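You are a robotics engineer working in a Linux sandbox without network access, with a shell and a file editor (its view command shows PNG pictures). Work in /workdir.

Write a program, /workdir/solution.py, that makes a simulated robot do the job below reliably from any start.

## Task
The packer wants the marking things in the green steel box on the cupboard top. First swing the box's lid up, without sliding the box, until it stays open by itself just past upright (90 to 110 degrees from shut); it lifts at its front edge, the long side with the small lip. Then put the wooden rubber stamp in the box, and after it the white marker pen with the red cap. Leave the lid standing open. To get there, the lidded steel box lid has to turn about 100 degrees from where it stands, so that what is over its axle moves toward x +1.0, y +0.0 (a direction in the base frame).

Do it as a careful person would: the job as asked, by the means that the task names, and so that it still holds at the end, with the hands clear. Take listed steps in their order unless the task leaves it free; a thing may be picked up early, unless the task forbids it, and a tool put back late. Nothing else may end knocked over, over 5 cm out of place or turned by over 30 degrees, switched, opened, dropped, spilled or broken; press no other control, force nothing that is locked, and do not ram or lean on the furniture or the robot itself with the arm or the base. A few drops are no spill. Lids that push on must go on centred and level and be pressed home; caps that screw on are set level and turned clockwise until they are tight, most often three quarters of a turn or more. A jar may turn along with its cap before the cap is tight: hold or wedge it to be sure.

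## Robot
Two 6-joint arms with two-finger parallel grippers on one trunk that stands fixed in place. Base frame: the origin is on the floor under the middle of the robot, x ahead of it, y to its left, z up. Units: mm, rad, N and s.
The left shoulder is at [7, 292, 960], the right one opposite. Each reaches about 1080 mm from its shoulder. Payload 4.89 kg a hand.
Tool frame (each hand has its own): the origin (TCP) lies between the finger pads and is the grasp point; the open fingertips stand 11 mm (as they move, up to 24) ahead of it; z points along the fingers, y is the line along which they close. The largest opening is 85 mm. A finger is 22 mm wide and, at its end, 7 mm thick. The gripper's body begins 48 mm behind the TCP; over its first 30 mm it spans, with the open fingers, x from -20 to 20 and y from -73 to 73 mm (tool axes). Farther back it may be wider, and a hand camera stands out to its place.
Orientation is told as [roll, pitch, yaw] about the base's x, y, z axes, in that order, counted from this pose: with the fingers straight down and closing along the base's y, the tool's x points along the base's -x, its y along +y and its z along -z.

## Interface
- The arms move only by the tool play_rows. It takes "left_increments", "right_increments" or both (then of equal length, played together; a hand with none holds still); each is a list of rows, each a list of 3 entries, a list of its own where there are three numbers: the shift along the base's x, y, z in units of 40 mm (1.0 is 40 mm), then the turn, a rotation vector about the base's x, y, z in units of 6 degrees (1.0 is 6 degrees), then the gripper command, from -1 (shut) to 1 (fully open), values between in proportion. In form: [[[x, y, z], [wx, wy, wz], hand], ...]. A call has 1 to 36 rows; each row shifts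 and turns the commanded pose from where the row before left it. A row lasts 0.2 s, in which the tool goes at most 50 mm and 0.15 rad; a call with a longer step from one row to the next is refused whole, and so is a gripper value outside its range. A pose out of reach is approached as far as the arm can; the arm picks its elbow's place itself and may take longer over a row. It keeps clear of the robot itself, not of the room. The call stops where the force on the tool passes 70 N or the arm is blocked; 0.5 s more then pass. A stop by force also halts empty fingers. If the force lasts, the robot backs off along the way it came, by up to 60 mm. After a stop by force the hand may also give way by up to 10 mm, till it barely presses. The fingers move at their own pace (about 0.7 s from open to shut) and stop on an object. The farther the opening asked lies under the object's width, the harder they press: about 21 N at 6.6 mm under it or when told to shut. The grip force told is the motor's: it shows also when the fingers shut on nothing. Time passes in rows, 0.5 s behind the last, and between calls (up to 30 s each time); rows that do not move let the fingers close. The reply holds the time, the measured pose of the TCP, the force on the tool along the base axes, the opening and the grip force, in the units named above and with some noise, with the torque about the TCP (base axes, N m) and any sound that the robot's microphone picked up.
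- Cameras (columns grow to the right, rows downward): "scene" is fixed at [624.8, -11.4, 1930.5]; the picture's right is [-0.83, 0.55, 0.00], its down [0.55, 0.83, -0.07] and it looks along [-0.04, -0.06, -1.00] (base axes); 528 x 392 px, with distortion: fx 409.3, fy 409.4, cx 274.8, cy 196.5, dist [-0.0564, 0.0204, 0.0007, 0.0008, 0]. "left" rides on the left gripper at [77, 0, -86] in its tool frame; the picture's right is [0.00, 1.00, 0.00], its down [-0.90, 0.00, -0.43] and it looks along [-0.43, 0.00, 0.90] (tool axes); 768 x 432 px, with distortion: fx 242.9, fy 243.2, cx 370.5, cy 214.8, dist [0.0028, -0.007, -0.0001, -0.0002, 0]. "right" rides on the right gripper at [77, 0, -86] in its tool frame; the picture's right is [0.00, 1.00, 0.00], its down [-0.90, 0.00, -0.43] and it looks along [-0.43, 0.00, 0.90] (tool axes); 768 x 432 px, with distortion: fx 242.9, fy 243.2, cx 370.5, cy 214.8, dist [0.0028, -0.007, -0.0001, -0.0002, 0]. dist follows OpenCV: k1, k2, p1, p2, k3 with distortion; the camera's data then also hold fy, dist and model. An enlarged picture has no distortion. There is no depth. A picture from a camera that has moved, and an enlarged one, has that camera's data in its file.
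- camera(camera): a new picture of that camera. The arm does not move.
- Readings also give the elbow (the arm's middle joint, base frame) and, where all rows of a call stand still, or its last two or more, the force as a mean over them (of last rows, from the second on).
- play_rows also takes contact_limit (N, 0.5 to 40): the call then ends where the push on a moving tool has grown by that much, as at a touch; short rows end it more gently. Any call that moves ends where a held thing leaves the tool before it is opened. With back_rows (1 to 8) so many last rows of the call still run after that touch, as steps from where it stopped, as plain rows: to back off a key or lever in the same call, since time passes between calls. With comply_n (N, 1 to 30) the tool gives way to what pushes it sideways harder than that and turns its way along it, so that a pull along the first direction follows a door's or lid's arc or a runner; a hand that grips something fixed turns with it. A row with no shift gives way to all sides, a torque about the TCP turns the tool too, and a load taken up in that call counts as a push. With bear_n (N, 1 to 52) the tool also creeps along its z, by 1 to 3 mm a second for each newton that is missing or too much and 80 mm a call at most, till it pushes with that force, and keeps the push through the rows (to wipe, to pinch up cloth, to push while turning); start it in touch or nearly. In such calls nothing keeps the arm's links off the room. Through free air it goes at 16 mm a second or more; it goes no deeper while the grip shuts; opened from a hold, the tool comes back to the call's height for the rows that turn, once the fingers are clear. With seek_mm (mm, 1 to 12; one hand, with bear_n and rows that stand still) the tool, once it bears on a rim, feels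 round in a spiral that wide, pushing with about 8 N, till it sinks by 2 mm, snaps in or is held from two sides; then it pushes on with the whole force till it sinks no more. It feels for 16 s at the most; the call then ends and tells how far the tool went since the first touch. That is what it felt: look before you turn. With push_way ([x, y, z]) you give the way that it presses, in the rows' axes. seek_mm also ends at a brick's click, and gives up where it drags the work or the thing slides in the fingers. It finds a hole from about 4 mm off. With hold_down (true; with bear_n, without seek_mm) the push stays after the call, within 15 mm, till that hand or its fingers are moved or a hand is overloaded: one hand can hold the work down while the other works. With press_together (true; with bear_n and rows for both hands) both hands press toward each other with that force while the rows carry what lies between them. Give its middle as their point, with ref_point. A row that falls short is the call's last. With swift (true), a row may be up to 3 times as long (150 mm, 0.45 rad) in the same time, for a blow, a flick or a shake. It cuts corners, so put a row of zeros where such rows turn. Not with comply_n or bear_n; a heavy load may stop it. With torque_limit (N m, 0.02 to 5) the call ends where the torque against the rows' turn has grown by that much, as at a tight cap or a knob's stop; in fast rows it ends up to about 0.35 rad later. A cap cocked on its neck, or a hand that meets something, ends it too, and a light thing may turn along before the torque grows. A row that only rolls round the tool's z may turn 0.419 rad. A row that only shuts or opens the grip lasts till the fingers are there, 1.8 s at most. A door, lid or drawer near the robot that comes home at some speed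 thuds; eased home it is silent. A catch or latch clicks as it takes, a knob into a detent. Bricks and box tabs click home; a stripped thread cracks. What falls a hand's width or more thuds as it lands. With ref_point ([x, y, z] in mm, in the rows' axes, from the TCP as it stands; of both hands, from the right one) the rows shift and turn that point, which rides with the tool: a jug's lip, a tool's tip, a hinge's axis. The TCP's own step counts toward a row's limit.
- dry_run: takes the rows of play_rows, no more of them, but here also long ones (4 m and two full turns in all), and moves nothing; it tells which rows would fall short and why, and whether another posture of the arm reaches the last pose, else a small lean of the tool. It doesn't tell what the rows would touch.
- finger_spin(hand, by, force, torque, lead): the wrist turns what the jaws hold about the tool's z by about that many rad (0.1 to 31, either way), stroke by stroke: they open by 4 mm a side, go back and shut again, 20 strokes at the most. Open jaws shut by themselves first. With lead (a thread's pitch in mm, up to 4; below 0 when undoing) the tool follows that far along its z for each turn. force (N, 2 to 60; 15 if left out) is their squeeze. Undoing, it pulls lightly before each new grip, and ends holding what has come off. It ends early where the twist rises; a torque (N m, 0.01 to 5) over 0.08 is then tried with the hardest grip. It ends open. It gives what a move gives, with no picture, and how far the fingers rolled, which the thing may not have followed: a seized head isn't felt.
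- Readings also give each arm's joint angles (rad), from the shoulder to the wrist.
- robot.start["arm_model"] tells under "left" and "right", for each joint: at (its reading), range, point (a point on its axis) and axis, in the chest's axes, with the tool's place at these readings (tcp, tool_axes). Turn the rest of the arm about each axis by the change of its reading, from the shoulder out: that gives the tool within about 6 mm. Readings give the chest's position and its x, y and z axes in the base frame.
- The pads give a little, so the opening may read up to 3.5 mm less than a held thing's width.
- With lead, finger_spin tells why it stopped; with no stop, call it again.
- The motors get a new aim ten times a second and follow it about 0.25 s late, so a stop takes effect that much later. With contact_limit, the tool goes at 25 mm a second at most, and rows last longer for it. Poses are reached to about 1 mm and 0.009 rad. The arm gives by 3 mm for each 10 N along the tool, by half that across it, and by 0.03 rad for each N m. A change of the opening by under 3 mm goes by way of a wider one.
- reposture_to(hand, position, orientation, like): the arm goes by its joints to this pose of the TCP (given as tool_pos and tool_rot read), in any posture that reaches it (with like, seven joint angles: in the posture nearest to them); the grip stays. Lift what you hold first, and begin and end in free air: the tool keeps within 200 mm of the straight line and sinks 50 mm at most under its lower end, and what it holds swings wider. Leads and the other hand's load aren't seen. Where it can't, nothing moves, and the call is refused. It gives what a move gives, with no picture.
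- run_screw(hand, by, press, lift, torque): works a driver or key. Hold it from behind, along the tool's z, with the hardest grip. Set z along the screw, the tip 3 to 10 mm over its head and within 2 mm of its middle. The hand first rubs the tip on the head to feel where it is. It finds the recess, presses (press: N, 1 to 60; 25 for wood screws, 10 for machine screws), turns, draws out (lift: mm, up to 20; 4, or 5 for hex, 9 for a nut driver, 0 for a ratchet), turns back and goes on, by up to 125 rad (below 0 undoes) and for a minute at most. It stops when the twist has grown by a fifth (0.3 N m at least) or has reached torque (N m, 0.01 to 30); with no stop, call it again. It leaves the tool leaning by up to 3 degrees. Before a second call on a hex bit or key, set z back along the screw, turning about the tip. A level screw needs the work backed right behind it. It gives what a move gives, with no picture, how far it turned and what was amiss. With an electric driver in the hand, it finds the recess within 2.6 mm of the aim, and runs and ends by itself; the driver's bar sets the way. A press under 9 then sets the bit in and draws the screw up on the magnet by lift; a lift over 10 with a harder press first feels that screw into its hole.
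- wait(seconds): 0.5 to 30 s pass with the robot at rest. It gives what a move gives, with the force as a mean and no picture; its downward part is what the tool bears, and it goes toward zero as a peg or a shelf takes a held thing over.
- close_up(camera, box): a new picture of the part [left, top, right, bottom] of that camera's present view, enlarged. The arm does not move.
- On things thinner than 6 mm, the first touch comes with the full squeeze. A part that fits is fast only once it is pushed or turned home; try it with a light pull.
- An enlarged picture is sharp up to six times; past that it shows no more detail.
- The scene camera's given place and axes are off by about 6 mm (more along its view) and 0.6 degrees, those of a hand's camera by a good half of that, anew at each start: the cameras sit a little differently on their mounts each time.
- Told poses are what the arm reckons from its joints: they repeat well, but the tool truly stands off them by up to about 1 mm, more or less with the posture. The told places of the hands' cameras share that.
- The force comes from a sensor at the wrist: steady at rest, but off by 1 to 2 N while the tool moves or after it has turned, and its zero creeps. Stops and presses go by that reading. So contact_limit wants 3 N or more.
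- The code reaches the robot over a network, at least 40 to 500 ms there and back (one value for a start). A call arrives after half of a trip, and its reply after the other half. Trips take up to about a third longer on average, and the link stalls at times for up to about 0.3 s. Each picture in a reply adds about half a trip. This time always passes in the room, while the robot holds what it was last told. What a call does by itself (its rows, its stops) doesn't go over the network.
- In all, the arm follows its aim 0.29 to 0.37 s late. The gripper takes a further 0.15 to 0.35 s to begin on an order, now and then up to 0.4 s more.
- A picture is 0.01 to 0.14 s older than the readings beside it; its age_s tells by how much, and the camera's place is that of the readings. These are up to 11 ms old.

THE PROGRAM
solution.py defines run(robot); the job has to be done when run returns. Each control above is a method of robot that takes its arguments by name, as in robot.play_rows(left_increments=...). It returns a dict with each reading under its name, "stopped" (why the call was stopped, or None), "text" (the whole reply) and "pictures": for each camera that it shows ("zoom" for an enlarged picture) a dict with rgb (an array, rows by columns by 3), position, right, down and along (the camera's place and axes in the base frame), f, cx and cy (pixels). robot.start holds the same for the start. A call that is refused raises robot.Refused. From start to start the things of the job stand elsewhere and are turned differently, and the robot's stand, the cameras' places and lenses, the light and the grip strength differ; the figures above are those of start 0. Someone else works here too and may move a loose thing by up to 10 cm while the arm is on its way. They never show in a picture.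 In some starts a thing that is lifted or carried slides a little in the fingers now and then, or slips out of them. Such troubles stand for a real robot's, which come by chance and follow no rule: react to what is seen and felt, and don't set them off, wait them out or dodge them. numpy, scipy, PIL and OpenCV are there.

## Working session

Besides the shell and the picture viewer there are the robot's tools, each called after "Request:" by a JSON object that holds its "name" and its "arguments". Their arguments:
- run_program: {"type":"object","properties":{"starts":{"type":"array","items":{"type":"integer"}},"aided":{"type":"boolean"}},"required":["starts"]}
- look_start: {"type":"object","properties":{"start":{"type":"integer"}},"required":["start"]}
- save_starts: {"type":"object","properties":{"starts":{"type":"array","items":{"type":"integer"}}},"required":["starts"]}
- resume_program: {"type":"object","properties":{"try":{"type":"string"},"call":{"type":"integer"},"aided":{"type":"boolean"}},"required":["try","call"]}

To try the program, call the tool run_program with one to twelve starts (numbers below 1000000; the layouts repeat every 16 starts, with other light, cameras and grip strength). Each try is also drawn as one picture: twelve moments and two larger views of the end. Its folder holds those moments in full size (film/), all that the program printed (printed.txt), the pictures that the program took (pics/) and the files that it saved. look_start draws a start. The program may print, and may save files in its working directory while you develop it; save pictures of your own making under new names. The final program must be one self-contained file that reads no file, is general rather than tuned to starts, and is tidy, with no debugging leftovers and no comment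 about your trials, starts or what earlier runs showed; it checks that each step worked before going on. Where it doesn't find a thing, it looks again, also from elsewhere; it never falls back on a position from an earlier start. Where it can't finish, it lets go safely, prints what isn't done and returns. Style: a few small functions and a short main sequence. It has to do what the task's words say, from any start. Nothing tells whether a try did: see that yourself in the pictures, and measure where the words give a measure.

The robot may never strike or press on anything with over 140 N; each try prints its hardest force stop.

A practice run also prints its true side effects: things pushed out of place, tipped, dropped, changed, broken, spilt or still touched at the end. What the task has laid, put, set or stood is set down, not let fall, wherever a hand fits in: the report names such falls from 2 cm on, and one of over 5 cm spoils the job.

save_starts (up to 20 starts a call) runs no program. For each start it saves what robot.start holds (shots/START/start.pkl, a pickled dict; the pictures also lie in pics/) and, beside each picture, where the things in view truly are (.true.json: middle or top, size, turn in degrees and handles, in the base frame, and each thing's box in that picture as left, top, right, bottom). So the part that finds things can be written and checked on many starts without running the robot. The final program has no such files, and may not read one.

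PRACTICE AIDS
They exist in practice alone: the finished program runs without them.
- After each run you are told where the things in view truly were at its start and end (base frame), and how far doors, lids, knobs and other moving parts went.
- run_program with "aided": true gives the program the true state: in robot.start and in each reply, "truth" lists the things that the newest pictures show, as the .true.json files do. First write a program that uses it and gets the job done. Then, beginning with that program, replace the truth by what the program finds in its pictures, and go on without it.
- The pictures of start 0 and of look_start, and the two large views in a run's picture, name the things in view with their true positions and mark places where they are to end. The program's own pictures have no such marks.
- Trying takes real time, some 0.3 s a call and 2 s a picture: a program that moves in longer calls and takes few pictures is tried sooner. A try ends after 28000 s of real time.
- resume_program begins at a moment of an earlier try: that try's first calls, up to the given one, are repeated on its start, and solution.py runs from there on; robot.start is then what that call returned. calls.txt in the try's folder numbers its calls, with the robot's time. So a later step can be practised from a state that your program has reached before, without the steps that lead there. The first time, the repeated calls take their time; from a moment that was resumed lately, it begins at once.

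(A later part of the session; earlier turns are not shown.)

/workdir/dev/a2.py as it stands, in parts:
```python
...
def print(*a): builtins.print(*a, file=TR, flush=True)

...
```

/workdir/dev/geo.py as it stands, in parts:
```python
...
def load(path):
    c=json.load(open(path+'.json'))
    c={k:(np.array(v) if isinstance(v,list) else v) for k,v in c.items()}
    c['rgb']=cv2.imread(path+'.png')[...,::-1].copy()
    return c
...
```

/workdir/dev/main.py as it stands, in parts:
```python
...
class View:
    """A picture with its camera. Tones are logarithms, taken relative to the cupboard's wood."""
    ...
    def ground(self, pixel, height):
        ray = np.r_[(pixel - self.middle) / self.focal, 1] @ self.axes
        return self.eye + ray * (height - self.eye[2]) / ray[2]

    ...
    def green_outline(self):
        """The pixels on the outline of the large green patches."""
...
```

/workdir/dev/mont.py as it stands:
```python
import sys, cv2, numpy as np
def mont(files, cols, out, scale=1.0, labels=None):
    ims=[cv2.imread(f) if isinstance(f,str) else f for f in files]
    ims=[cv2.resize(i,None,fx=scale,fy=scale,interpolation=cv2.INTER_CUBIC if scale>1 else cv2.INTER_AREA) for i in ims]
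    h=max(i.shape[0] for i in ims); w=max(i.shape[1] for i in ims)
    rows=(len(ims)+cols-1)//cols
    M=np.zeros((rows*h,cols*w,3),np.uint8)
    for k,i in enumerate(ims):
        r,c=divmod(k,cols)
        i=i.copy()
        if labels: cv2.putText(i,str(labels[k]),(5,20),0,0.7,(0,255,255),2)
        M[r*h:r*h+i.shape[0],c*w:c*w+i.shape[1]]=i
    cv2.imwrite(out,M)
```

Request:
{"name": "run_program", "arguments": {"starts": [23,24,25,28,30,6,13,4], "aided": true}}

```text
start 23: the program ran to its end; ended at 92 s after 64 calls; force stops 0; side effects: none; picture: runs/015_start23/film.png
truly, at the start (base frame, mm): lidded steel box lid middle [848.0, 0.0, 926.0], turned to -0.0 degrees (shut 0.0, open 105.0); rubber stamp middle [949.0, -431.0, 889.0], turned -180.0 degrees; marker pen middle [850.0, 240.0, 859.0], turned -180.0 degrees
truly, at the end (base frame, mm): lidded steel box lid middle [848.0, 0.0, 926.0], turned to -0.0 degrees (shut 0.0, open 105.0); rubber stamp middle [949.0, -431.0, 889.0], turned -180.0 degrees; marker pen middle [850.0, 240.0, 859.0], turned -180.0 degrees
truly, parts that move: lidded steel box lid turns from 0 (shut) to 105 (open) degrees: -0 at the start, -0 to -0 on the way, -0 at the end; kitchen scale tare button slides from 0 (shut) to 2 (open) mm: -0 at the start, -0 to -0 on the way, -0 at the end
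#16 box False [584.2 229.5 850.    0.    0. ] ('err', array([-265.8,  229.5,    0. ]), 'lid', -0.0)
#31 box True [854.   -3.9 845.8 179.7   0. ] ('err', array([ 4. , -3.9, -4.2]), 'lid', -0.0)
clutter 171118 spots 44
#31 find rubber stamp [0.27, 0.24, 0.24] [ 943.8 -438.3  907.8   -0.8    0.     0. ] err [-5.2 -7.3 -3.2] true [ 949. -431.  911.] tilt 0 yaw -180.0 
#31 find marker pen [0.51, 0.26, 0.43] [794.3 227.1 854.8 178.6  90.    0. ] err [  2.8 -14.3  -4.2] true [850. 240. 859.] tilt 0 yaw -180.0 
Done: find the box
#35 box True [849.1  -0.6 850.8 179.7   0. ] ('err', array([-0.9, -0.6,  0.8]), 'lid', -0.0)
#42 box True [848.2  -0.6 850.8 179.6   0. ] ('err', array([-1.8, -0.6,  0.8]), 'lid', -0.0)
#49 box True [848.4  -0.9 850.8 179.7   0. ] ('err', array([-1.6, -0.9,  0.8]), 'lid', -0.0)
#56 box True [848.4  -0.4 850.8 179.6   0. ] ('err', array([-1.6, -0.4,  0.8]), 'lid', -0.0)
#63 box True [848.   -0.6 850.8 179.6   0. ] ('err', array([-2. , -0.6,  0.8]), 'lid', -0.0)
Stopped, as the lid did not stay open. Not done: open the lid; put the stamp in the box; put the marker in the box; check the result
calls 64 clock 91.7

start 24: the program ran to its end; ended at 187 s after 83 calls; force stops 0; side effects: none; picture: runs/015_start24/film.png
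truly, at the start (base frame, mm): lidded steel box lid middle [798.0, -50.0, 926.0], turned to -0.0 degrees (shut 0.0, open 105.0); rubber stamp middle [957.0, -422.0, 889.0], turned -20.0 degrees; marker pen middle [800.0, 190.0, 859.0], turned 180.0 degrees
truly, at the end (base frame, mm): lidded steel box lid middle [930.0, -50.0, 984.0], turned to 105.0 degrees (shut 0.0, open 105.0); rubber stamp middle [820.0, -126.0, 893.0], turned -23.0 degrees; cash box top [800.0, -50.0, 854.0], turned -90.0 degrees; marker pen middle [801.0, -2.0, 863.0], turned -136.0 degrees
truly, parts that move: lidded steel box lid turns from 0 (shut) to 105 (open) degrees: -0 at the start, -0 to 105 on the way, 105 at the end; kitchen scale tare button slides from 0 (shut) to 2 (open) mm: -0 at the start, -0 to -0 on the way, -0 at the end; right packing cupboard door turns from 0 (shut) to 108 (open) degrees: 0 at the start, 0 to 0 on the way, 0 at the end; left packing cupboard door turns from 0 (shut) to 108 (open) degrees: 0 at the start, 0 to 0 on the way, 0 at the end
(np.float64(65.3),) 0.3s
#42 recheck rubber stamp [0.47] [ 955.8 -424.1  911.5  -16.4    0.     0. ] err [-1.2 -2.1  0.5] true [ 957. -422.  911.] tilt 0 yaw -20.0 [-1.   3.3  0. ]
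#44 recheck rubber stamp [0.39] [ 957.1 -422.8  911.5  160.2    0.     0. ] err [ 0.1 -0.8  0.5] true [ 957. -422.  911.] tilt 0 yaw -20.0 [1.3 1.3 0. ]
#45 picked True width 31.3 [ 954.5 -424.1  920.4] hd -0 lean 10
#45 PLACE [ 817.4 -126.8  923.4] hd -0 lean 10 0.9s
#45 ROUTE 31 top z 144 0.1s
   #47 STOP right stopped in row 23 (right hand): the force on the tool changed by as much as was asked; the commanded pose now  [ 818.4 -126.6  924.5] F [-0.1, 0.0, 1.1] w 31.3
#48 set down [ 818.4 -126.6  924.5] hd -0 lean 10
#54 box True [799.7 -53.4 849.5   0.   93. ] ('err', array([-0.3, -3.4, -0.5]), 'lid', 105.0)
#54 find rubber stamp [0.62, 0.29, 0.38] [ 821.4 -129.   911.5  -21.3    0.     0. ] err [ 1.4 -3.  -3.5] true [ 820. -126.  915.] tilt 0 yaw -23.0 
Done: put the stamp in the box
#59 find marker pen [0.59, 0.29, 0.55] [ 738.7  189.9  858.5 -181.2   90.     0. ] err [-2.8 -1.3 -0.5] true [800. 190. 859.] tilt 0 yaw 180.0 
#59 GRASP left [796.7 188.7 875. ] hd -1 lean 0 open (np.float64(51.0),) 0.1s
#61 recheck marker pen [0.58] [739.8 190.5 858.5 178.2  90.    0. ] err [-1.7 -1.3 -0.5] true [800. 190. 859.] tilt 0 yaw 180.0 [1.1 0.6 0. ]
#63 recheck marker pen [0.56] [ 740.8  190.6  858.5 -181.7   90.     0. ] err [-0.7 -1.1 -0.5] true [800. 190. 859.] tilt 0 yaw 180.0 [1.  0.1 0. ]
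#64 picked True width 16.9 [798.9 189.  875.2] hd -1 lean 0
#64 PLACE [801.2  -3.4 879.5] hd 44 lean 0 1.0s
#64 ROUTE 21 top z 100 0.1s
   #66 STOP left stopped in row 22 (left hand): the force on the tool changed by as much as was asked; the commanded pose now l [801.3  -3.5 878.8] F [-0.6, 0.4, 1.1] w 16.9
#67 set down [801.3  -3.6 878.9] hd 44 lean 0
#74 box True [799.9 -53.9 849.5   0.3 108. ] ('err', array([-0.1, -3.9, -0.5]), 'lid', 105.0)
#74 find marker pen [0.66, 0.34, 0.54] [ 760.3  -46.8  858.5 -135.9   90.     0. ] err [ 1.4 -4.1 -4.5] true [801.  -2. 863.] tilt 0 yaw -136.0 
Done: put the marker in the box
#78 box True [799.7 -53.3 849.5  -0.1  95.5] ('err', array([-0.3, -3.3, -0.5]), 'lid', 105.0)
#78 find rubber stamp [0.63, 0.29, 0.39] [ 821.1 -129.1  911.5  -21.3    0.     0. ] err [ 1.1 -3.1 -3.5] true [ 820. -126.  915.] tilt 0 yaw -23.0 
#82 box True [799.5 -55.1 849.5   0.3 104.5] ('err', array([-0.5, -5.1, -0.5]), 'lid', 105.0)
Done: check the result
calls 83 clock 187.2

start 25: the program ran to its end; ended at 217 s after 93 calls; force stops 0; side effects: none; picture: runs/015_start25/film.png
truly, at the start (base frame, mm): lidded steel box lid middle [798.0, 0.0, 926.0], turned to -0.0 degrees (shut 0.0, open 105.0); rubber stamp middle [837.0, -178.0, 889.0], turned 159.0 degrees; marker pen middle [800.0, 240.0, 859.0], turned -180.0 degrees
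truly, at the end (base frame, mm): lidded steel box lid middle [930.0, 0.0, 984.0], turned to 105.0 degrees (shut 0.0, open 105.0); rubber stamp middle [821.0, -71.0, 893.0], turned 159.0 degrees; cash box top [800.0, 0.0, 854.0], turned -90.0 degrees; marker pen middle [800.0, 52.0, 863.0], turned -129.0 degrees
truly, parts that move: lidded steel box lid turns from 0 (shut) to 105 (open) degrees: -0 at the start, -0 to 105 on the way, 105 at the end; kitchen scale tare button slides from 0 (shut) to 2 (open) mm: -0 at the start, -0 to -0 on the way, -0 at the end; right packing cupboard door turns from 0 (shut) to 108 (open) degrees: 0 at the start, 0 to 0 on the way, 0 at the end; spray bottle trigger turns from 0 (shut) to 20 (open) degrees: -0 at the start, -0 to -0 on the way, -0 at the end; left packing cupboard door turns from 0 (shut) to 108 (open) degrees: 0 at the start, 0 to 0 on the way, 0 at the end
l changed by as much as was asked; the commanded pose now  [819.3 -70.8 925.3] F [-0.3, 0.0, 0.6] w 31.2
#48 set down [819.3 -70.8 925.3] hd -0 lean 0
#54 box True [800.7  -0.4 850.1  -0.  103.1] ('err', array([ 0.7, -0.4,  0.1]), 'lid', 105.0)
#54 find rubber stamp [0.6, 0.34, 0.36] [822.9 -71.  912.1 -20.3   0.    0. ] err [ 1.9 -0.  -2.9] true [821. -71. 915.] tilt 0 yaw 159.0 
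Done: put the stamp in the box
#59 find marker pen [0.61, 0.29, 0.53] [ 740.9  239.5  859.1 -180.6   90.     0. ] err [-0.6 -1.1  0.1] true [800. 240. 859.] tilt 0 yaw -180.0 
#59 GRASP left [798.9 238.9 875.6] hd -1 lean 0 open (np.float64(51.0),) 0.1s
#61 recheck marker pen [0.6] [ 741.3  241.   859.1 -182.    90.     0. ] err [-0.2 -1.   0.1] true [800. 240. 859.] tilt 0 yaw -180.0 [0.4 1.5 0. ]
#63 recheck marker pen [0.58] [793.4 244.3 859.1 179.6  90.    0. ] err [-1.1 -2.1  0.1] true [853. 246. 859.] tilt 0 yaw 180.0 [52.1  3.3  0. ]
#63 picked False width 51.2 [800.2 239.4 876.5] hd -1 lean 0
#69 find marker pen [0.62, 0.28, 0.57] [792.8 245.4 859.1 178.2  90.    0. ] err [-1.7 -2.4  0.1] true [853. 246. 859.] tilt 0 yaw 180.0 
#69 GRASP left [830.1 242.  882. ] hd 1 lean 21 open (np.float64(51.0),) 0.1s
#71 recheck marker pen [0.6] [ 794.4  244.4  859.1 -180.8   90.     0. ] err [-0.2 -2.4  0.1] true [853. 246. 859.] tilt 0 yaw 180.0 [ 1.6 -1.   0. ]
#73 recheck marker pen [0.53] [794.1 245.3 859.1 178.5  90.    0. ] err [-0.4 -2.2  0.1] true [853. 246. 859.] tilt 0 yaw 180.0 [-0.3  0.9  0. ]
#74 picked True width 18.0 [831.8 241.  883.2] hd 1 lean 21
#74 PLACE [789.8  33.1 887.5] hd 46 lean 21 0.8s
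#74 ROUTE 26 top z 107 0.1s
   #76 STOP left stopped in row 22 (left hand): the force on the tool changed by as much as was asked; the commanded pose now l [790.6  33.6 887. ] F [0.4, 0.2, 0.3] w 18.0
#77 set down [790.6  33.7 886.9] hd 46 lean 21
#83 box True [800.6   0.  850.1   0.1 105.3] ('err', array([0.6, 0. , 0.1]), 'lid', 105.0)
#83 find marker pen [0.65, 0.36, 0.52] [ 765.1    5.7  859.1 -127.8   90.     0. ] err [ 0.9 -0.1 -3.9] true [800.  52. 863.] tilt 0 yaw -129.0 
Done: put the marker in the box
#88 box True [799.9  -0.2 850.1   0.1 107.4] ('err', array([-0.1, -0.2,  0.1]), 'lid', 105.0)
#88 find rubber stamp [0.58, 0.33, 0.36] [822.4 -71.1 912.1 159.8   0.    0. ] err [ 1.4 -0.1 -2.9] true [821. -71. 915.] tilt 0 yaw 159.0 
#92 box True [800.7  -0.4 850.1   0.  103.9] ('err', array([ 0.7, -0.4,  0.1]), 'lid', 105.0)
Done: check the result
calls 93 clock 217.0

start 28: the program ran to its end; ended at 188 s after 86 calls; force stops 0; side effects: none; picture: runs/015_start28/film.png
truly, at the start (base frame, mm): lidded steel box lid middle [798.0, 0.0, 926.0], turned to -0.0 degrees (shut 0.0, open 105.0); rubber stamp middle [943.0, -392.0, 889.0], turned -174.0 degrees; marker pen middle [800.0, 240.0, 859.0], turned -180.0 degrees
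truly, at the end (base frame, mm): lidded steel box lid middle [930.0, 0.0, 984.0], turned to 105.0 degrees (shut 0.0, open 105.0); rubber stamp middle [819.0, -73.0, 893.0], turned -173.0 degrees; cash box top [800.0, 0.0, 854.0], turned -90.0 degrees; marker pen middle [800.0, 51.0, 863.0], turned -137.0 degrees
truly, parts that move: lidded steel box lid turns from 0 (shut) to 105 (open) degrees: -0 at the start, -0 to 105 on the way, 105 at the end; kitchen scale tare button slides from 0 (shut) to 2 (open) mm: -0 at the start, -0 to -0 on the way, -0 at the end; right packing cupboard door turns from 0 (shut) to 108 (open) degrees: 0 at the start, 0 to 0 on the way, 0 at the end; left packing cupboard door turns from 0 (shut) to 108 (open) degrees: 0 at the start, 0 to 0 on the way, 0 at the end; spray bottle trigger turns from 0 (shut) to 20 (open) degrees: -0 at the start, -0 to -0 on the way, -0 at the end
] hd -0 lean 10 open (np.float64(65.3),) 0.3s
#44 recheck rubber stamp [0.45] [ 943.4 -392.3  912.5    6.     0.     0. ] err [ 0.4 -0.3  1.5] true [ 943. -392.  911.] tilt 0 yaw -174.0 [0.8 0.8 0. ]
#46 recheck rubber stamp [0.36] [ 942.9 -392.5  912.5    7.6    0.     0. ] err [-0.1 -0.5  1.5] true [ 943. -392.  911.] tilt 0 yaw -174.0 [-0.5 -0.2  0. ]
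#47 picked True width 31.3 [ 943.4 -391.3  921.6] hd 0 lean 10
#47 PLACE [819.1 -71.6 924.6] hd 0 lean 10 0.9s
#47 ROUTE 24 top z 144 0.1s
   #49 STOP right stopped in row 15 (right hand): the force on the tool changed by as much as was asked; the commanded pose now  [819.2 -71.6 925.6] F [-0.3, 0.3, 1.1] w 30.9
#50 set down [819.2 -71.6 925.5] hd 0 lean 10
#56 box True [799.4  -0.2 850.5   0.2 105.1] ('err', array([-0.6, -0.2,  0.5]), 'lid', 105.0)
#56 find rubber stamp [0.6, 0.32, 0.38] [ 820.   -72.9  912.5 -172.8    0.     0. ] err [ 1.   0.1 -2.5] true [819. -73. 915.] tilt 0 yaw -173.0 
Done: put the stamp in the box
#61 find marker pen [0.61, 0.29, 0.56] [739.6 237.7 859.5 178.5  90.    0. ] err [-1.9 -3.9  0.5] true [800. 240. 859.] tilt 0 yaw -180.0 
#61 GRASP left [797.6 236.1 876. ] hd -2 lean 0 open (np.float64(51.0),) 0.1s
#63 recheck marker pen [0.6] [ 740.3  239.6  859.5 -182.    90.     0. ] err [-1.2 -2.5  0.5] true [800. 240. 859.] tilt 0 yaw -180.0 [0.7 1.9 0. ]
#65 recheck marker pen [0.59] [ 741.7  240.1  859.5 -182.2   90.     0. ] err [ 0.2 -2.1  0.5] true [800. 240. 859.] tilt 0 yaw -180.0 [1.4 0.5 0. ]
#66 picked True width 16.8 [798.1 238.2 876.6] hd -1 lean 0
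#66 PLACE [799.4  48.7 880.9] hd 44 lean 0 0.8s
#66 ROUTE 21 top z 100 0.1s
   #68 STOP left stopped in row 22 (left hand): the force on the tool changed by as much as was asked; the commanded pose now l [799.3  49.  880.7] F [0.4, 0.3, 1.5] w 16.8
#69 set down [799.2  49.  880.6] hd 43 lean 0
#75 box True [798.8  -1.9 850.5   0.2 107.5] ('err', array([-1.2, -1.9,  0.5]), 'lid', 105.0)
#75 find marker pen [0.66, 0.33, 0.52] [ 758.8    8.   859.5 -136.2   90.     0. ] err [ 1.  -2.5 -3.5] true [800.  51. 863.] tilt 0 yaw -137.0 
Done: put the marker in the box
#80 box True [799.4   0.1 850.5   0.1 107.1] ('err', array([-0.6,  0.1,  0.5]), 'lid', 105.0)
#80 find rubber stamp [0.58, 0.3, 0.37] [820.1 -72.9 912.5   6.9   0.    0. ] err [ 1.1  0.1 -2.5] true [819. -73. 915.] tilt 0 yaw -173.0 
#85 box True [798.4  -2.6 850.5   0.1 104.5] ('err', array([-1.6, -2.6,  0.5]), 'lid', 105.0)
Done: check the result
calls 86 clock 187.6

start 30: the program ran to its end; ended at 199 s after 85 calls; force stops 0; side effects: none; picture: runs/015_start30/film.png
truly, at the start (base frame, mm): lidded steel box lid middle [748.0, 0.0, 926.0], turned to -0.0 degrees (shut 0.0, open 105.0); rubber stamp middle [831.0, -377.0, 889.0], turned -50.0 degrees; marker pen middle [750.0, 240.0, 859.0], turned -180.0 degrees
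truly, at the end (base frame, mm): lidded steel box lid middle [880.0, 0.0, 984.0], turned to 105.0 degrees (shut 0.0, open 105.0); rubber stamp middle [770.0, -62.0, 893.0], turned -50.0 degrees; cash box top [750.0, 0.0, 854.0], turned -90.0 degrees; marker pen middle [751.0, 52.0, 863.0], turned -136.0 degrees; order card middle [738.0, -370.0, 851.0], turned -86.0 degrees
truly, parts that move: lidded steel box lid turns from 0 (shut) to 105 (open) degrees: -0 at the start, -0 to 105 on the way, 105 at the end; kitchen scale tare button slides from 0 (shut) to 2 (open) mm: -0 at the start, -0 to -0 on the way, -0 at the end; right packing cupboard door turns from 0 (shut) to 108 (open) degrees: 0 at the start, 0 to 0 on the way, 0 at the end; spray bottle trigger turns from 0 (shut) to 20 (open) degrees: -0 at the start, -0 to -0 on the way, -0 at the end; left packing cupboard door turns from 0 (shut) to 108 (open) degrees: 0 at the start, 0 to 0 on the way, 0 at the end
-376.7  920.3] hd -0 lean 0 open (np.float64(65.3),) 0.5s
#44 recheck rubber stamp [0.42] [ 830.6 -377.5  911.8  -47.8    0.     0. ] err [-0.4 -0.5  0.8] true [ 831. -377.  911.] tilt 0 yaw -50.0 [ 0.2 -0.8  0. ]
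#46 recheck rubber stamp [0.39] [ 830.8 -376.9  911.8  131.6    0.     0. ] err [-0.2  0.1  0.8] true [ 831. -377.  911.] tilt 0 yaw -50.0 [0.2 0.6 0. ]
#47 picked True width 31.2 [ 829.8 -378.6  920.8] hd -0 lean 0
#47 PLACE [768.7 -61.4 923.8] hd -0 lean 0 0.9s
#47 ROUTE 22 top z 144 0.1s
   #49 STOP right stopped in row 19 (right hand): the force on the tool changed by as much as was asked; the commanded pose now  [768.8 -62.5 925. ] F [0.0, 0.8, 0.5] w 31.2
#50 set down [768.9 -62.5 924.9] hd -0 lean 0
#56 box True [750.3  -0.2 849.8   0.2  90.2] ('err', array([ 0.3, -0.2, -0.2]), 'lid', 105.0)
#56 find rubber stamp [0.56, 0.28, 0.29] [771.3 -61.5 911.8 -49.7   0.    0. ] err [ 1.3  0.5 -3.2] true [770. -62. 915.] tilt 0 yaw -50.0 
Done: put the stamp in the box
#61 find marker pen [0.57, 0.27, 0.53] [690.  238.3 858.8 179.2  90.    0. ] err [-1.5 -2.5 -0.2] true [750. 240. 859.] tilt 0 yaw -180.0 
#61 GRASP left [748.  237.5 875.3] hd -1 lean 0 open (np.float64(51.0),) 0.1s
#63 recheck marker pen [0.57] [690.5 240.6 858.8 177.9  90.    0. ] err [-1.  -1.6 -0.2] true [750. 240. 859.] tilt 0 yaw -180.0 [0.5 2.3 0. ]
#65 recheck marker pen [0.53] [ 690.9  240.5  858.8 -182.1   90.     0. ] err [-0.6 -1.6 -0.2] true [750. 240. 859.] tilt 0 yaw -180.0 [ 0.4 -0.1  0. ]
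#66 picked True width 16.7 [747.7 239.  875.6] hd -1 lean 0
#66 PLACE [750.3  49.2 879.9] hd 44 lean 0 0.7s
#66 ROUTE 21 top z 100 0.1s
   #68 STOP left stopped in row 22 (left hand): the force on the tool changed by as much as was asked; the commanded pose now l [750.6  49.4 879.7] F [-0.2, 0.3, 0.4] w 16.3
#69 set down [750.6  49.4 879.8] hd 44 lean 0
#75 box True [749.6  -0.5 849.8   0.2 107.8] ('err', array([-0.4, -0.5, -0.2]), 'lid', 105.0)
#75 find marker pen [0.62, 0.38, 0.54] [ 709.2    9.2  858.8 -137.2   90.     0. ] err [ 1.1 -3.1 -4.2] true [751.  52. 863.] tilt 0 yaw -136.0 
Done: put the marker in the box
#80 box True [750.   -0.2 849.8   0.2  90.6] ('err', array([-0. , -0.2, -0.2]), 'lid', 105.0)
#80 find rubber stamp [0.54, 0.3, 0.3] [771.1 -61.5 911.8 129.8   0.    0. ] err [ 1.1  0.5 -3.2] true [770. -62. 915.] tilt 0 yaw -50.0 
#84 box True [749.3   0.4 849.8   0.2 105.1] ('err', array([-0.7,  0.4, -0.2]), 'lid', 105.0)
Done: check the result
calls 85 clock 199.2

start 6: the program ran to its end; ended at 367 s after 165 calls; force stops 0; side effects: none; picture: runs/015_start6/film.png
truly, at the start (base frame, mm): lidded steel box lid middle [798.0, 0.0, 926.0], turned to -0.0 degrees (shut 0.0, open 105.0); rubber stamp middle [936.0, -45.0, 889.0], turned -114.0 degrees; marker pen middle [800.0, 240.0, 859.0], turned -180.0 degrees
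truly, at the end (base frame, mm): lidded steel box lid middle [930.0, 0.0, 984.0], turned to 105.0 degrees (shut 0.0, open 105.0); rubber stamp middle [817.0, -60.0, 893.0], turned -85.0 degrees; cash box top [800.0, 0.0, 854.0], turned -90.0 degrees; marker pen middle [799.0, 52.0, 863.0], turned -137.0 degrees
truly, parts that move: lidded steel box lid turns from 0 (shut) to 105 (open) degrees: -0 at the start, -0 to 105 on the way, 105 at the end; kitchen scale tare button slides from 0 (shut) to 2 (open) mm: -0 at the start, -0 to -0 on the way, -0 at the end; left packing cupboard door turns from 0 (shut) to 108 (open) degrees: 0 at the start, 0 to 0 on the way, 0 at the end; spray bottle trigger turns from 0 (shut) to 20 (open) degrees: -0 at the start, -0 to -0 on the way, -0 at the end; right packing cupboard door turns from 0 (shut) to 108 (open) degrees: 0 at the start, 0 to 0 on the way, 0 at the end
hd -0 lean 0 open (np.float64(65.3),) 0.4s
#124 recheck rubber stamp [0.37] [ 836.4 -181.8  911.8   94.4    0.     0. ] err [-0.6 -0.8  0.8] true [ 837. -181.  911.] tilt 0 yaw -85.0 [1.1 1.2 0. ]
#126 recheck rubber stamp [0.4] [ 836.8 -181.6  911.8   97.4    0.     0. ] err [-0.2 -0.6  0.8] true [ 837. -181.  911.] tilt 0 yaw -85.0 [0.4 0.2 0. ]
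#127 picked True width 30.2 [ 835.7 -181.4  920.3] hd 0 lean 0
#127 PLACE [816.3 -60.  923.3] hd 0 lean 0 0.9s
#127 ROUTE 10 top z 143 0.1s
   #129 STOP right stopped in row 19 (right hand): the force on the tool changed by as much as was asked; the commanded pose now  [816.1 -60.  924.3] F [-0.5, 0.3, 1.0] w 30.2
#130 set down [816.1 -60.  924.4] hd 0 lean 0
#136 box True [798.3  -0.3 849.8   0.2 104.7] ('err', array([-1.7, -0.3, -0.2]), 'lid', 105.0)
#136 find rubber stamp [0.59, 0.31, 0.36] [818.1 -60.9 911.8  93.7   0.    0. ] err [ 1.1 -0.9 -3.2] true [817. -60. 915.] tilt 0 yaw -85.0 
Done: put the stamp in the box
#141 find marker pen [0.58, 0.29, 0.53] [739.8 238.9 858.8 178.4  90.    0. ] err [-1.8 -2.7 -0.2] true [800. 240. 859.] tilt 0 yaw -180.0 
#141 GRASP left [797.7 237.3 875.3] hd -2 lean 0 open (np.float64(51.0),) 0.1s
#143 recheck marker pen [0.6] [ 740.1  240.4  858.8 -182.5   90.     0. ] err [-1.5 -2.2 -0.2] true [800. 240. 859.] tilt 0 yaw -180.0 [0.3 1.4 0. ]
#145 recheck marker pen [0.58] [740.8 240.5 858.8 177.7  90.    0. ] err [-0.8 -1.9 -0.2] true [800. 240. 859.] tilt 0 yaw -180.0 [0.7 0.1 0. ]
#146 picked True width 16.9 [797.5 239.3 875.9] hd -2 lean 0
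#146 PLACE [797.9  49.4 880.2] hd 43 lean 0 1.0s
#146 ROUTE 21 top z 100 0.1s
   #148 STOP left stopped in row 22 (left hand): the force on the tool changed by as much as was asked; the commanded pose now l [797.9  49.6 879.8] F [0.0, -0.2, 0.7] w 16.6
#149 set down [797.5  48.8 879.8] hd 43 lean 0
#155 box True [799.3  -0.3 849.8  -0.  107.4] ('err', array([-0.7, -0.3, -0.2]), 'lid', 105.0)
#155 find marker pen [0.62, 0.33, 0.59] [ 757.3   10.   858.8 -135.5   90.     0. ] err [ 0.  -1.  -4.2] true [799.  52. 863.] tilt 0 yaw -137.0 
Done: put the marker in the box
#160 box True [798.2  -0.4 849.8   0.3 104.4] ('err', array([-1.8, -0.4, -0.2]), 'lid', 105.0)
#160 find rubber stamp [0.6, 0.31, 0.36] [818.3 -60.5 911.8 -86.2   0.    0. ] err [ 1.3 -0.5 -3.2] true [817. -60. 915.] tilt 0 yaw -85.0 
#164 box True [797.   -0.4 849.8   0.2 105. ] ('err', array([-3. , -0.4, -0.2]), 'lid', 105.0)
Done: check the result
calls 165 clock 367.3

start 13: the program ran to its end; ended at 200 s after 101 calls; force stops 0; side effects: none; picture: runs/015_start13/film.png
truly, at the start (base frame, mm): lidded steel box lid middle [748.0, 0.0, 926.0], turned to -0.0 degrees (shut 0.0, open 105.0); rubber stamp middle [945.0, -142.0, 889.0], turned -5.0 degrees; marker pen middle [750.0, 240.0, 859.0], turned 180.0 degrees
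truly, at the end (base frame, mm): lidded steel box lid middle [880.0, 0.0, 984.0], turned to 105.0 degrees (shut 0.0, open 105.0); rubber stamp middle [772.0, -75.0, 893.0], turned -5.0 degrees; cash box top [750.0, 0.0, 854.0], turned -90.0 degrees; marker pen middle [754.0, 38.0, 863.0], turned 133.0 degrees; order card middle [738.0, -370.0, 851.0], turned -86.0 degrees
truly, parts that move: lidded steel box lid turns from 0 (shut) to 105 (open) degrees: -0 at the start, -0 to 105 on the way, 105 at the end; kitchen scale tare button slides from 0 (shut) to 2 (open) mm: -0 at the start, -0 to -0 on the way, -0 at the end; spray bottle trigger turns from 0 (shut) to 20 (open) degrees: -0 at the start, -0 to -0 on the way, -0 at the end; right packing cupboard door turns from 0 (shut) to 108 (open) degrees: 0 at the start, 0 to 0 on the way, 0 at the end; left packing cupboard door turns from 0 (shut) to 108 (open) degrees: 0 at the start, 0 to 0 on the way, 0 at the end
.2  920.6] hd -0 lean 0 open (np.float64(65.3),) 0.4s
#60 recheck rubber stamp [0.44] [ 792.7 -214.2  912.2   -3.7    0.     0. ] err [ 0.7 -1.2  1.2] true [ 792. -213.  911.] tilt 0 yaw -5.0 [0.3 1.1 0. ]
#62 recheck rubber stamp [0.35] [ 790.8 -213.8  912.2   -6.6    0.     0. ] err [-1.2 -0.8  1.2] true [ 792. -213.  911.] tilt 0 yaw -5.0 [-1.9  0.4  0. ]
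#63 picked True width 30.4 [ 792.  -214.8  920.8] hd -0 lean 0
#63 PLACE [772.1 -72.5 923.8] hd -0 lean 0 1.0s
#63 ROUTE 12 top z 143 0.1s
   #65 STOP right stopped in row 19 (right hand): the force on the tool changed by as much as was asked; the commanded pose now  [772.  -73.  925.3] F [0.2, 0.5, 0.9] w 30.8
#66 set down [771.9 -73.  925.3] hd -0 lean 0
#72 box True [750.2  -1.4 850.2   0.2  99.5] ('err', array([ 0.2, -1.4,  0.2]), 'lid', 105.0)
#72 find rubber stamp [0.59, 0.31, 0.37] [772.8 -76.5 912.2  -6.    0.    0. ] err [ 0.8 -1.5 -2.8] true [772. -75. 915.] tilt 0 yaw -5.0 
Done: put the stamp in the box
#77 find marker pen [0.57, 0.29, 0.55] [691.  237.9 859.2 178.1  90.    0. ] err [-0.6 -4.   0.2] true [750. 240. 859.] tilt 0 yaw 180.0 
#77 GRASP left [748.9 236.  875.7] hd -2 lean 0 open (np.float64(51.0),) 0.2s
#79 recheck marker pen [0.59] [ 690.5  240.4  859.2 -183.    90.     0. ] err [-1.1 -2.7  0.2] true [750. 240. 859.] tilt 0 yaw 180.0 [-0.5  2.5  0. ]
#81 recheck marker pen [0.54] [ 690.7  237.8  859.2 -180.4   90.     0. ] err [-0.8 -2.5  0.2] true [750. 240. 859.] tilt 0 yaw 180.0 [ 0.2 -2.6  0. ]
#82 picked True width 16.8 [748.5 238.1 875.9] hd -2 lean 0
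#82 PLACE [750.8  38.4 880.2] hd -47 lean 0 0.9s
#82 ROUTE 26 top z 99 0.1s
   #84 STOP left stopped in row 13 (left hand): the force on the tool changed by as much as was asked; the commanded pose now l [751.3  38.5 879.8] F [-0.5, 0.2, 1.6] w 16.8
#85 set down [751.3  38.6 879.8] hd -47 lean 0
#91 box True [749.3  -1.2 850.2  -0.2 101.7] ('err', array([-0.7, -1.2,  0.2]), 'lid', 105.0)
#91 find marker pen [0.62, 0.34, 0.5] [714.6  79.1 859.2 130.7  90.    0. ] err [-1.3 -3.3 -3.8] true [754.  38. 863.] tilt 0 yaw 133.0 
Done: put the marker in the box
#96 box True [749.9  -1.6 850.2   0.3 101.1] ('err', array([-0.1, -1.6,  0.2]), 'lid', 105.0)
#96 find rubber stamp [0.57, 0.3, 0.35] [ 772.9  -76.6  912.2 -184.8    0.     0. ] err [ 0.9 -1.6 -2.8] true [772. -75. 915.] tilt 0 yaw -5.0 
#100 box True [750.6  -1.5 850.2   0.3 105.8] ('err', array([ 0.6, -1.5,  0.2]), 'lid', 105.0)
Done: check the result
calls 101 clock 200.2

start 4: the program ran to its end; ended at 187 s after 103 calls; force stops 0; side effects: none; picture: runs/015_start4/film.png
truly, at the start (base frame, mm): lidded steel box lid middle [848.0, -50.0, 926.0], turned to -0.0 degrees (shut 0.0, open 105.0); rubber stamp middle [820.0, -281.0, 889.0], turned -64.0 degrees; marker pen middle [850.0, 190.0, 859.0], turned 180.0 degrees
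truly, at the end (base frame, mm): lidded steel box lid middle [848.0, -50.0, 926.0], turned to -0.0 degrees (shut 0.0, open 105.0); rubber stamp middle [820.0, -281.0, 889.0], turned -64.0 degrees; marker pen middle [850.0, 190.0, 859.0], turned 180.0 degrees
truly, parts that move: lidded steel box lid turns from 0 (shut) to 105 (open) degrees: -0 at the start, -0 to -0 on the way, -0 at the end; kitchen scale tare button slides from 0 (shut) to 2 (open) mm: -0 at the start, -0 to -0 on the way, -0 at the end; left packing cupboard door turns from 0 (shut) to 108 (open) degrees: 0 at the start, 0 to 0 on the way, 0 at the end; spray bottle trigger turns from 0 (shut) to 20 (open) degrees: -0 at the start, -0 to -0 on the way, -0 at the end; right packing cupboard door turns from 0 (shut) to 108 (open) degrees: 0 at the start, 0 to 0 on the way, 0 at the end
#16 box True [905.1 152.  811.6 -90.6 180.1] ('err', array([ 55.1, 202. , -38.4]), 'lid', -0.0)
clutter 149712 spots 70
#16 find rubber stamp [0.19, 0.17, 0.18] None None 
#16 find marker pen [0.27, 0.45, 0.28] [791.1 185.9 861.5 174.9  87.7   0. ] err [-0.7 -9.3  0.1] true [850. 190. 859.] tilt 0 yaw 180.0 
Done: find the box
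#30 find rubber stamp [0.26, 0.17, 0.2] [ 821.3 -281.2  873.6  -61.     0.     0. ] err [  1.3  -0.2 -37.4] true [ 820. -281.  911.] tilt 0 yaw -64.0 
#34 find rubber stamp [0.19, 0.17, 0.2] None None 
#48 find rubber stamp [0.26, 0.17, 0.19] [ 821.1 -281.1  873.6  -61.6    0.     0. ] err [  1.1  -0.1 -37.4] true [ 820. -281.  911.] tilt 0 yaw -64.0 
#52 find rubber stamp [0.19, 0.17, 0.2] None None 
#66 find rubber stamp [0.3, 0.16, 0.21] [ 825.6 -303.7  873.6  115.4    0.     0. ] err [  5.6 -22.7 -37.4] true [ 820. -281.  911.] tilt 0 yaw -64.0 
#70 find rubber stamp [0.22, 0.19, 0.21] None None 
#84 find rubber stamp [0.24, 0.15, 0.15] None None 
#98 find rubber stamp [0.29, 0.19, 0.22] [ 827.  -298.7  873.6  114.8    0.     0. ] err [  7.  -17.7 -37.4] true [ 820. -281.  911.] tilt 0 yaw -64.0 
#102 find rubber stamp [0.22, 0.19, 0.22] None None 
Stopped, as the rubber stamp was not found. Not done: open the lid; put the stamp in the box; put the marker in the box; check the result
calls 103 clock 186.7
```

```bash
cd /workdir/dev && python3 - <<'EOF'
from mont import mont
import glob
f=[]
for s in (23,4):
    g=[x for x in sorted(glob.glob('/workdir/runs/015_start%d/pics/*.png'%s)) if '/000' not in x]
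    f+=g[:8]
mont(f,4,'m0.png',0.5,[x[-13:-4] for x in f])
EOF
grep -n "" /workdir/runs/015_start6/printed.txt | cut -c1-230 | head -60
```

```text
1:#16 box True [798.5  -0.9 849.2  -0.2   0. ] ('err', array([-1.5, -0.9, -0.8]), 'lid', -0.0)
2:clutter 86689 spots 44
3:#16 find rubber stamp [0.32, 0.2, 0.21] [ 934.5  -45.9  911.2 -113.7    0.     0. ] err [-1.5 -0.9  0.2] true [936. -45. 911.] tilt 0 yaw -114.0 
4:#16 find marker pen [0.64, 0.3, 0.58] [737.2 237.3 858.2 175.7  90.    0. ] err [-4.5 -7.1 -0.8] true [800. 240. 859.] tilt 0 yaw -180.0 
5:Done: find the box
6:#20 box True [809.    0.1 849.2   0.2   0. ] ('err', array([ 9. ,  0.1, -0.8]), 'lid', -0.0)
7:#20 find rubber stamp [0.22, 0.11, 0.13] None None 
8:#34 find rubber stamp [0.26, 0.16, 0.18] None None 
9:#48 find rubber stamp [0.35, 0.16, 0.22] [ 933.6  -46.1  911.2 -115.     0.     0. ] err [-2.4 -1.1  0.2] true [936. -45. 911.] tilt 0 yaw -114.0 
10:#52 box True [798.5  -0.2 849.2   0.2   0. ] ('err', array([-1.5, -0.2, -0.8]), 'lid', -0.0)
11:#52 find rubber stamp [0.26, 0.13, 0.15] None None 
12:#66 find rubber stamp [0.25, 0.12, 0.16] None None 
13:#80 find rubber stamp [0.37, 0.18, 0.23] [ 933.1  -47.2  911.2 -113.4    0.     0. ] err [-2.9 -2.2  0.2] true [936. -45. 911.] tilt 0 yaw -114.0 
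14:#84 box True [798.2  -0.3 849.2   0.2   0. ] ('err', array([-1.8, -0.3, -0.8]), 'lid', -0.0)
15:#84 find rubber stamp [0.28, 0.14, 0.2] [934.8 -46.6 911.2  77.7   0.    0. ] err [-1.2 -1.6  0.2] true [936. -45. 911.] tilt 0 yaw -114.0 
16:#84 GRASP right [931.9 -46.6 919.1] hd -0 lean 20 open (np.float64(65.3),) 0.3s
17:#86 recheck rubber stamp [0.28] [937.6 -46.4 911.2 -90.1   0.    0. ] err [ 1.6 -1.4  0.2] true [936. -45. 911.] tilt 0 yaw -114.0 [2.8 0.2 0. ]
18:#88 recheck rubber stamp [0.07] [937.6 -46.4 911.2 -90.1   0.    0. ] err [ 1.6 -1.4  0.2] true [936. -45. 911.] tilt 0 yaw -114.0 [0. 0. 0.]
19:#89 picked True width 31.3 [934.4 -46.1 920.1] hd 0 lean 20
20:#89 PLACE [ 835.1 -182.4  919.1] hd 30 lean 20 0.4s
21:#89 ROUTE 20 top z 171 0.1s
22:   #91 STOP right stopped in row 12 (right hand): the force on the tool changed by as much as was asked; the commanded pose now  [ 835.5 -182.1  919.9] F [0.3, 0.2, 0.5] w 31.3
23:#92 set down [ 835.5 -182.2  919.9] hd 30 lean 21
24:#98 find rubber stamp [0.43, 0.18, 0.24] [ 835.6 -182.9  911.2  -85.4    0.     0. ] err [-1.4 -1.9  0.2] true [ 837. -181.  911.] tilt 0 yaw -85.0 
25:#102 box True [798.5  -0.4 849.8   0.1   0. ] ('err', array([-1.5, -0.4, -0.2]), 'lid', -0.0)
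26:   #105 STOP right stopped in row 12 (right hand): the force on the tool changed by as much as was asked; the commanded pose now  [701.3 -15.7 924.5] F [0.0, -0.6, -0.1] w 50.4
27:#112 swung [ 925.7  -15.6 1080.6] hd 90 lean 45
28:#118 box True [797.2  -0.3 849.8   0.2 104.4] ('err', array([-2.8, -0.3, -0.2]), 'lid', 105.0)
29:Done: open the lid
30:#122 find rubber stamp [0.43, 0.18, 0.22] [ 835.3 -183.1  911.8   94.8    0.     0. ] err [-1.7 -2.1  0.8] true [ 837. -181.  911.] tilt 0 yaw -85.0 
31:#122 GRASP right [ 835.3 -183.1  920.2] hd -0 lean 0 open (np.float64(65.3),) 0.4s
32:#124 recheck rubber stamp [0.37] [ 836.4 -181.8  911.8   94.4    0.     0. ] err [-0.6 -0.8  0.8] true [ 837. -181.  911.] tilt 0 yaw -85.0 [1.1 1.2 0. ]
33:#126 recheck rubber stamp [0.4] [ 836.8 -181.6  911.8   97.4    0.     0. ] err [-0.2 -0.6  0.8] true [ 837. -181.  911.] tilt 0 yaw -85.0 [0.4 0.2 0. ]
34:#127 picked True width 30.2 [ 835.7 -181.4  920.3] hd 0 lean 0
35:#127 PLACE [816.3 -60.  923.3] hd 0 lean 0 0.9s
36:#127 ROUTE 10 top z 143 0.1s
37:   #129 STOP right stopped in row 19 (right hand): the force on the tool changed by as much as was asked; the commanded pose now  [816.1 -60.  924.3] F [-0.5, 0.3, 1.0] w 30.2
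38:#130 set down [816.1 -60.  924.4] hd 0 lean 0
39:#136 box True [798.3  -0.3 849.8   0.2 104.7] ('err', array([-1.7, -0.3, -0.2]), 'lid', 105.0)
40:#136 find rubber stamp [0.59, 0.31, 0.36] [818.1 -60.9 911.8  93.7   0.    0. ] err [ 1.1 -0.9 -3.2] true [817. -60. 915.] tilt 0 yaw -85.0 
41:Done: put the stamp in the box
42:#141 find marker pen [0.58, 0.29, 0.53] [739.8 238.9 858.8 178.4  90.    0. ] err [-1.8 -2.7 -0.2] true [800. 240. 859.] tilt 0 yaw -180.0 
43:#141 GRASP left [797.7 237.3 875.3] hd -2 lean 0 open (np.float64(51.0),) 0.1s
44:#143 recheck marker pen [0.6] [ 740.1  240.4  858.8 -182.5   90.     0. ] err [-1.5 -2.2 -0.2] true [800. 240. 859.] tilt 0 yaw -180.0 [0.3 1.4 0. ]
45:#145 recheck marker pen [0.58] [740.8 240.5 858.8 177.7  90.    0. ] err [-0.8 -1.9 -0.2] true [800. 240. 859.] tilt 0 yaw -180.0 [0.7 0.1 0. ]
46:#146 picked True width 16.9 [797.5 239.3 875.9] hd -2 lean 0
47:#146 PLACE [797.9  49.4 880.2] hd 43 lean 0 1.0s
48:#146 ROUTE 21 top z 100 0.1s
49:   #148 STOP left stopped in row 22 (left hand): the force on the tool changed by as much as was asked; the commanded pose now l [797.9  49.6 879.8] F [0.0, -0.2, 0.7] w 16.6
50:#149 set down [797.5  48.8 879.8] hd 43 lean 0
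51:#155 box True [799.3  -0.3 849.8  -0.  107.4] ('err', array([-0.7, -0.3, -0.2]), 'lid', 105.0)
52:#155 find marker pen [0.62, 0.33, 0.59] [ 757.3   10.   858.8 -135.5   90.     0. ] err [ 0.  -1.  -4.2] true [799.  52. 863.] tilt 0 yaw -137.0 
53:Done: put the marker in the box
54:#160 box True [798.2  -0.4 849.8   0.3 104.4] ('err', array([-1.8, -0.4, -0.2]), 'lid', 105.0)
55:#160 find rubber stamp [0.6, 0.31, 0.36] [818.3 -60.5 911.8 -86.2   0.    0. ] err [ 1.3 -0.5 -3.2] true [817. -60. 915.] tilt 0 yaw -85.0 
56:#164 box True [797.   -0.4 849.8   0.2 105. ] ('err', array([-3. , -0.4, -0.2]), 'lid', 105.0)
57:Done: check the result
58:calls 165 clock 367.3
```

View /workdir/dev/m0.png

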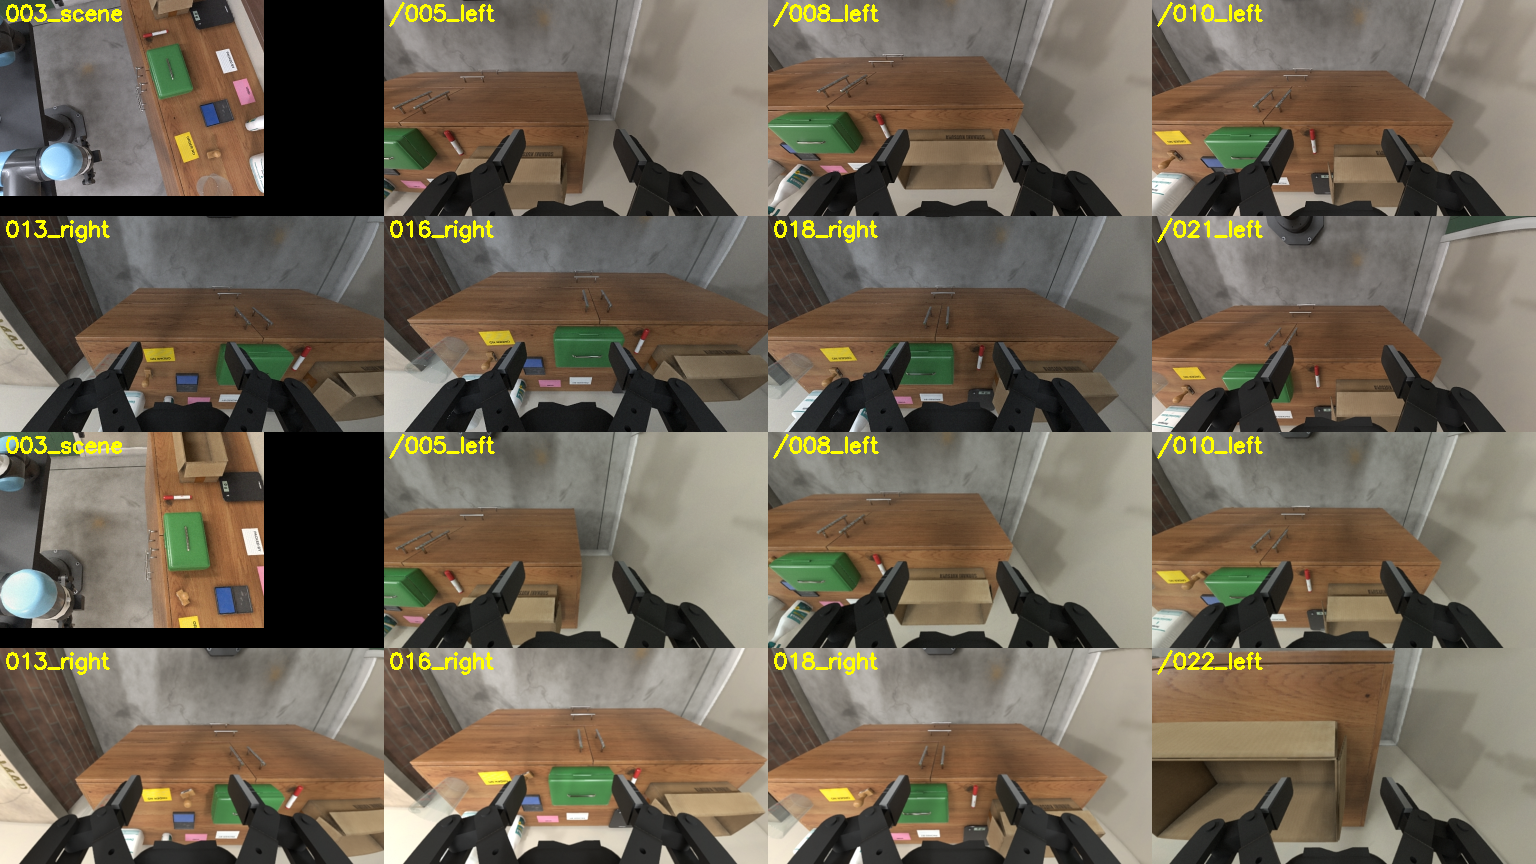

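```bash
cd /workdir/dev && cat > pics.py <<'EOF'
import json, cv2, numpy as np
def pic(f):
    j=json.load(open(f.replace('.png','.json'))); j['rgb']=cv2.imread(f)[...,::-1].copy(); return j
EOF
python3 - <<'EOF'
from main import *; from pics import *
for s in (23,4,6):
    p=pic('/workdir/runs/015_start%d/pics/003_scene.png'%s); print({k:v for k,v in p.items() if k!='rgb'})
    v=View(p); o=v.green_outline(); print(o.mean(0),o.min(0),o.max(0),len(o),v.ground(o.mean(0),910))
EOF
cat /workdir/runs/015_start23/calls.txt | head -12 | cut -c1-200
```

```text
{'position': [609.3, -358.4, 1956.9], 'right': [0.9703, -0.2421, 0.0], 'down': [-0.2344, -0.9392, -0.2509], 'along': [0.0607, 0.2434, -0.968], 'f': 454.5, 'cx': 274.8, 'cy': 196.5, 'fy': 454.6, 'dist': [-0.0564, 0.0204, 0.0007, 0.0008, 0], 'model': 'radial', 'age_s': 0.059}
[209.22735346  84.84902309] [0. 0.] [385. 197.] 563 [584.21256448 229.51222381 910.        ]
{'position': [621.5, -396.1, 1857.0], 'right': [0.9988, -0.0492, 0.0], 'down': [-0.0453, -0.921, -0.387], 'along': [0.019, 0.3865, -0.9221], 'f': 474.4, 'cx': 274.8, 'cy': 196.5, 'fy': 474.5, 'dist': [-0.0564, 0.0204, 0.0007, 0.0008, 0], 'model': 'radial', 'age_s': 0.104}
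[226.73469388 118.80952381] [0. 0.] [419. 276.] 735 [539.03440168 201.9189638  910.        ]
{'position': [518.2, 122.9, 1907.3], 'right': [-0.2514, -0.9679, 0.0], 'down': [-0.9361, 0.2432, -0.2541], 'along': [0.2459, -0.0639, -0.9672], 'f': 512.8, 'cx': 274.8, 'cy': 196.5, 'fy': 512.9, 'dist': [-0.0564, 0.0204, 0.0007, 0.0008, 0], 'model': 'radial', 'age_s': 0.063}
[298.37760417 180.484375  ] [230. 127.] [368. 235.] 384 [792.2218829    2.30445819 910.        ]
1 1.7 s play_rows
2 3.6 s play_rows
3 3.7 s camera
4 6.7 s play_rows
5 6.8 s camera
6 9.0 s play_rows
7 9.0 s camera
8 10.8 s play_rows
9 10.9 s camera
10 12.4 s play_rows
11 13.7 s play_rows
12 13.8 s camera
```

```bash
cd /workdir/dev && python3 - <<'EOF'
from main import *; from pics import *; from mont import mont
ims=[]
for s in (23,4):
    p=pic('/workdir/runs/015_start%d/pics/003_scene.png'%s); v=View(p); o=v.green_outline().astype(int)
    im=p['rgb'][...,::-1].copy(); im[o[:,1],o[:,0]]=(255,0,255); ims.append(im)
    print(p['rgb'][10:60:10,10])
mont(ims,2,'m0.png',1.3)
EOF
```

```text
[[ 58  76  64]
 [ 55  74  62]
 [ 65  82  70]
 [112 109 111]
 [ 45  41  39]]
[[162 215 233]
 [155 210 229]
 [145 197 219]
 [ 80 113 128]
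 [163 161 153]]
```

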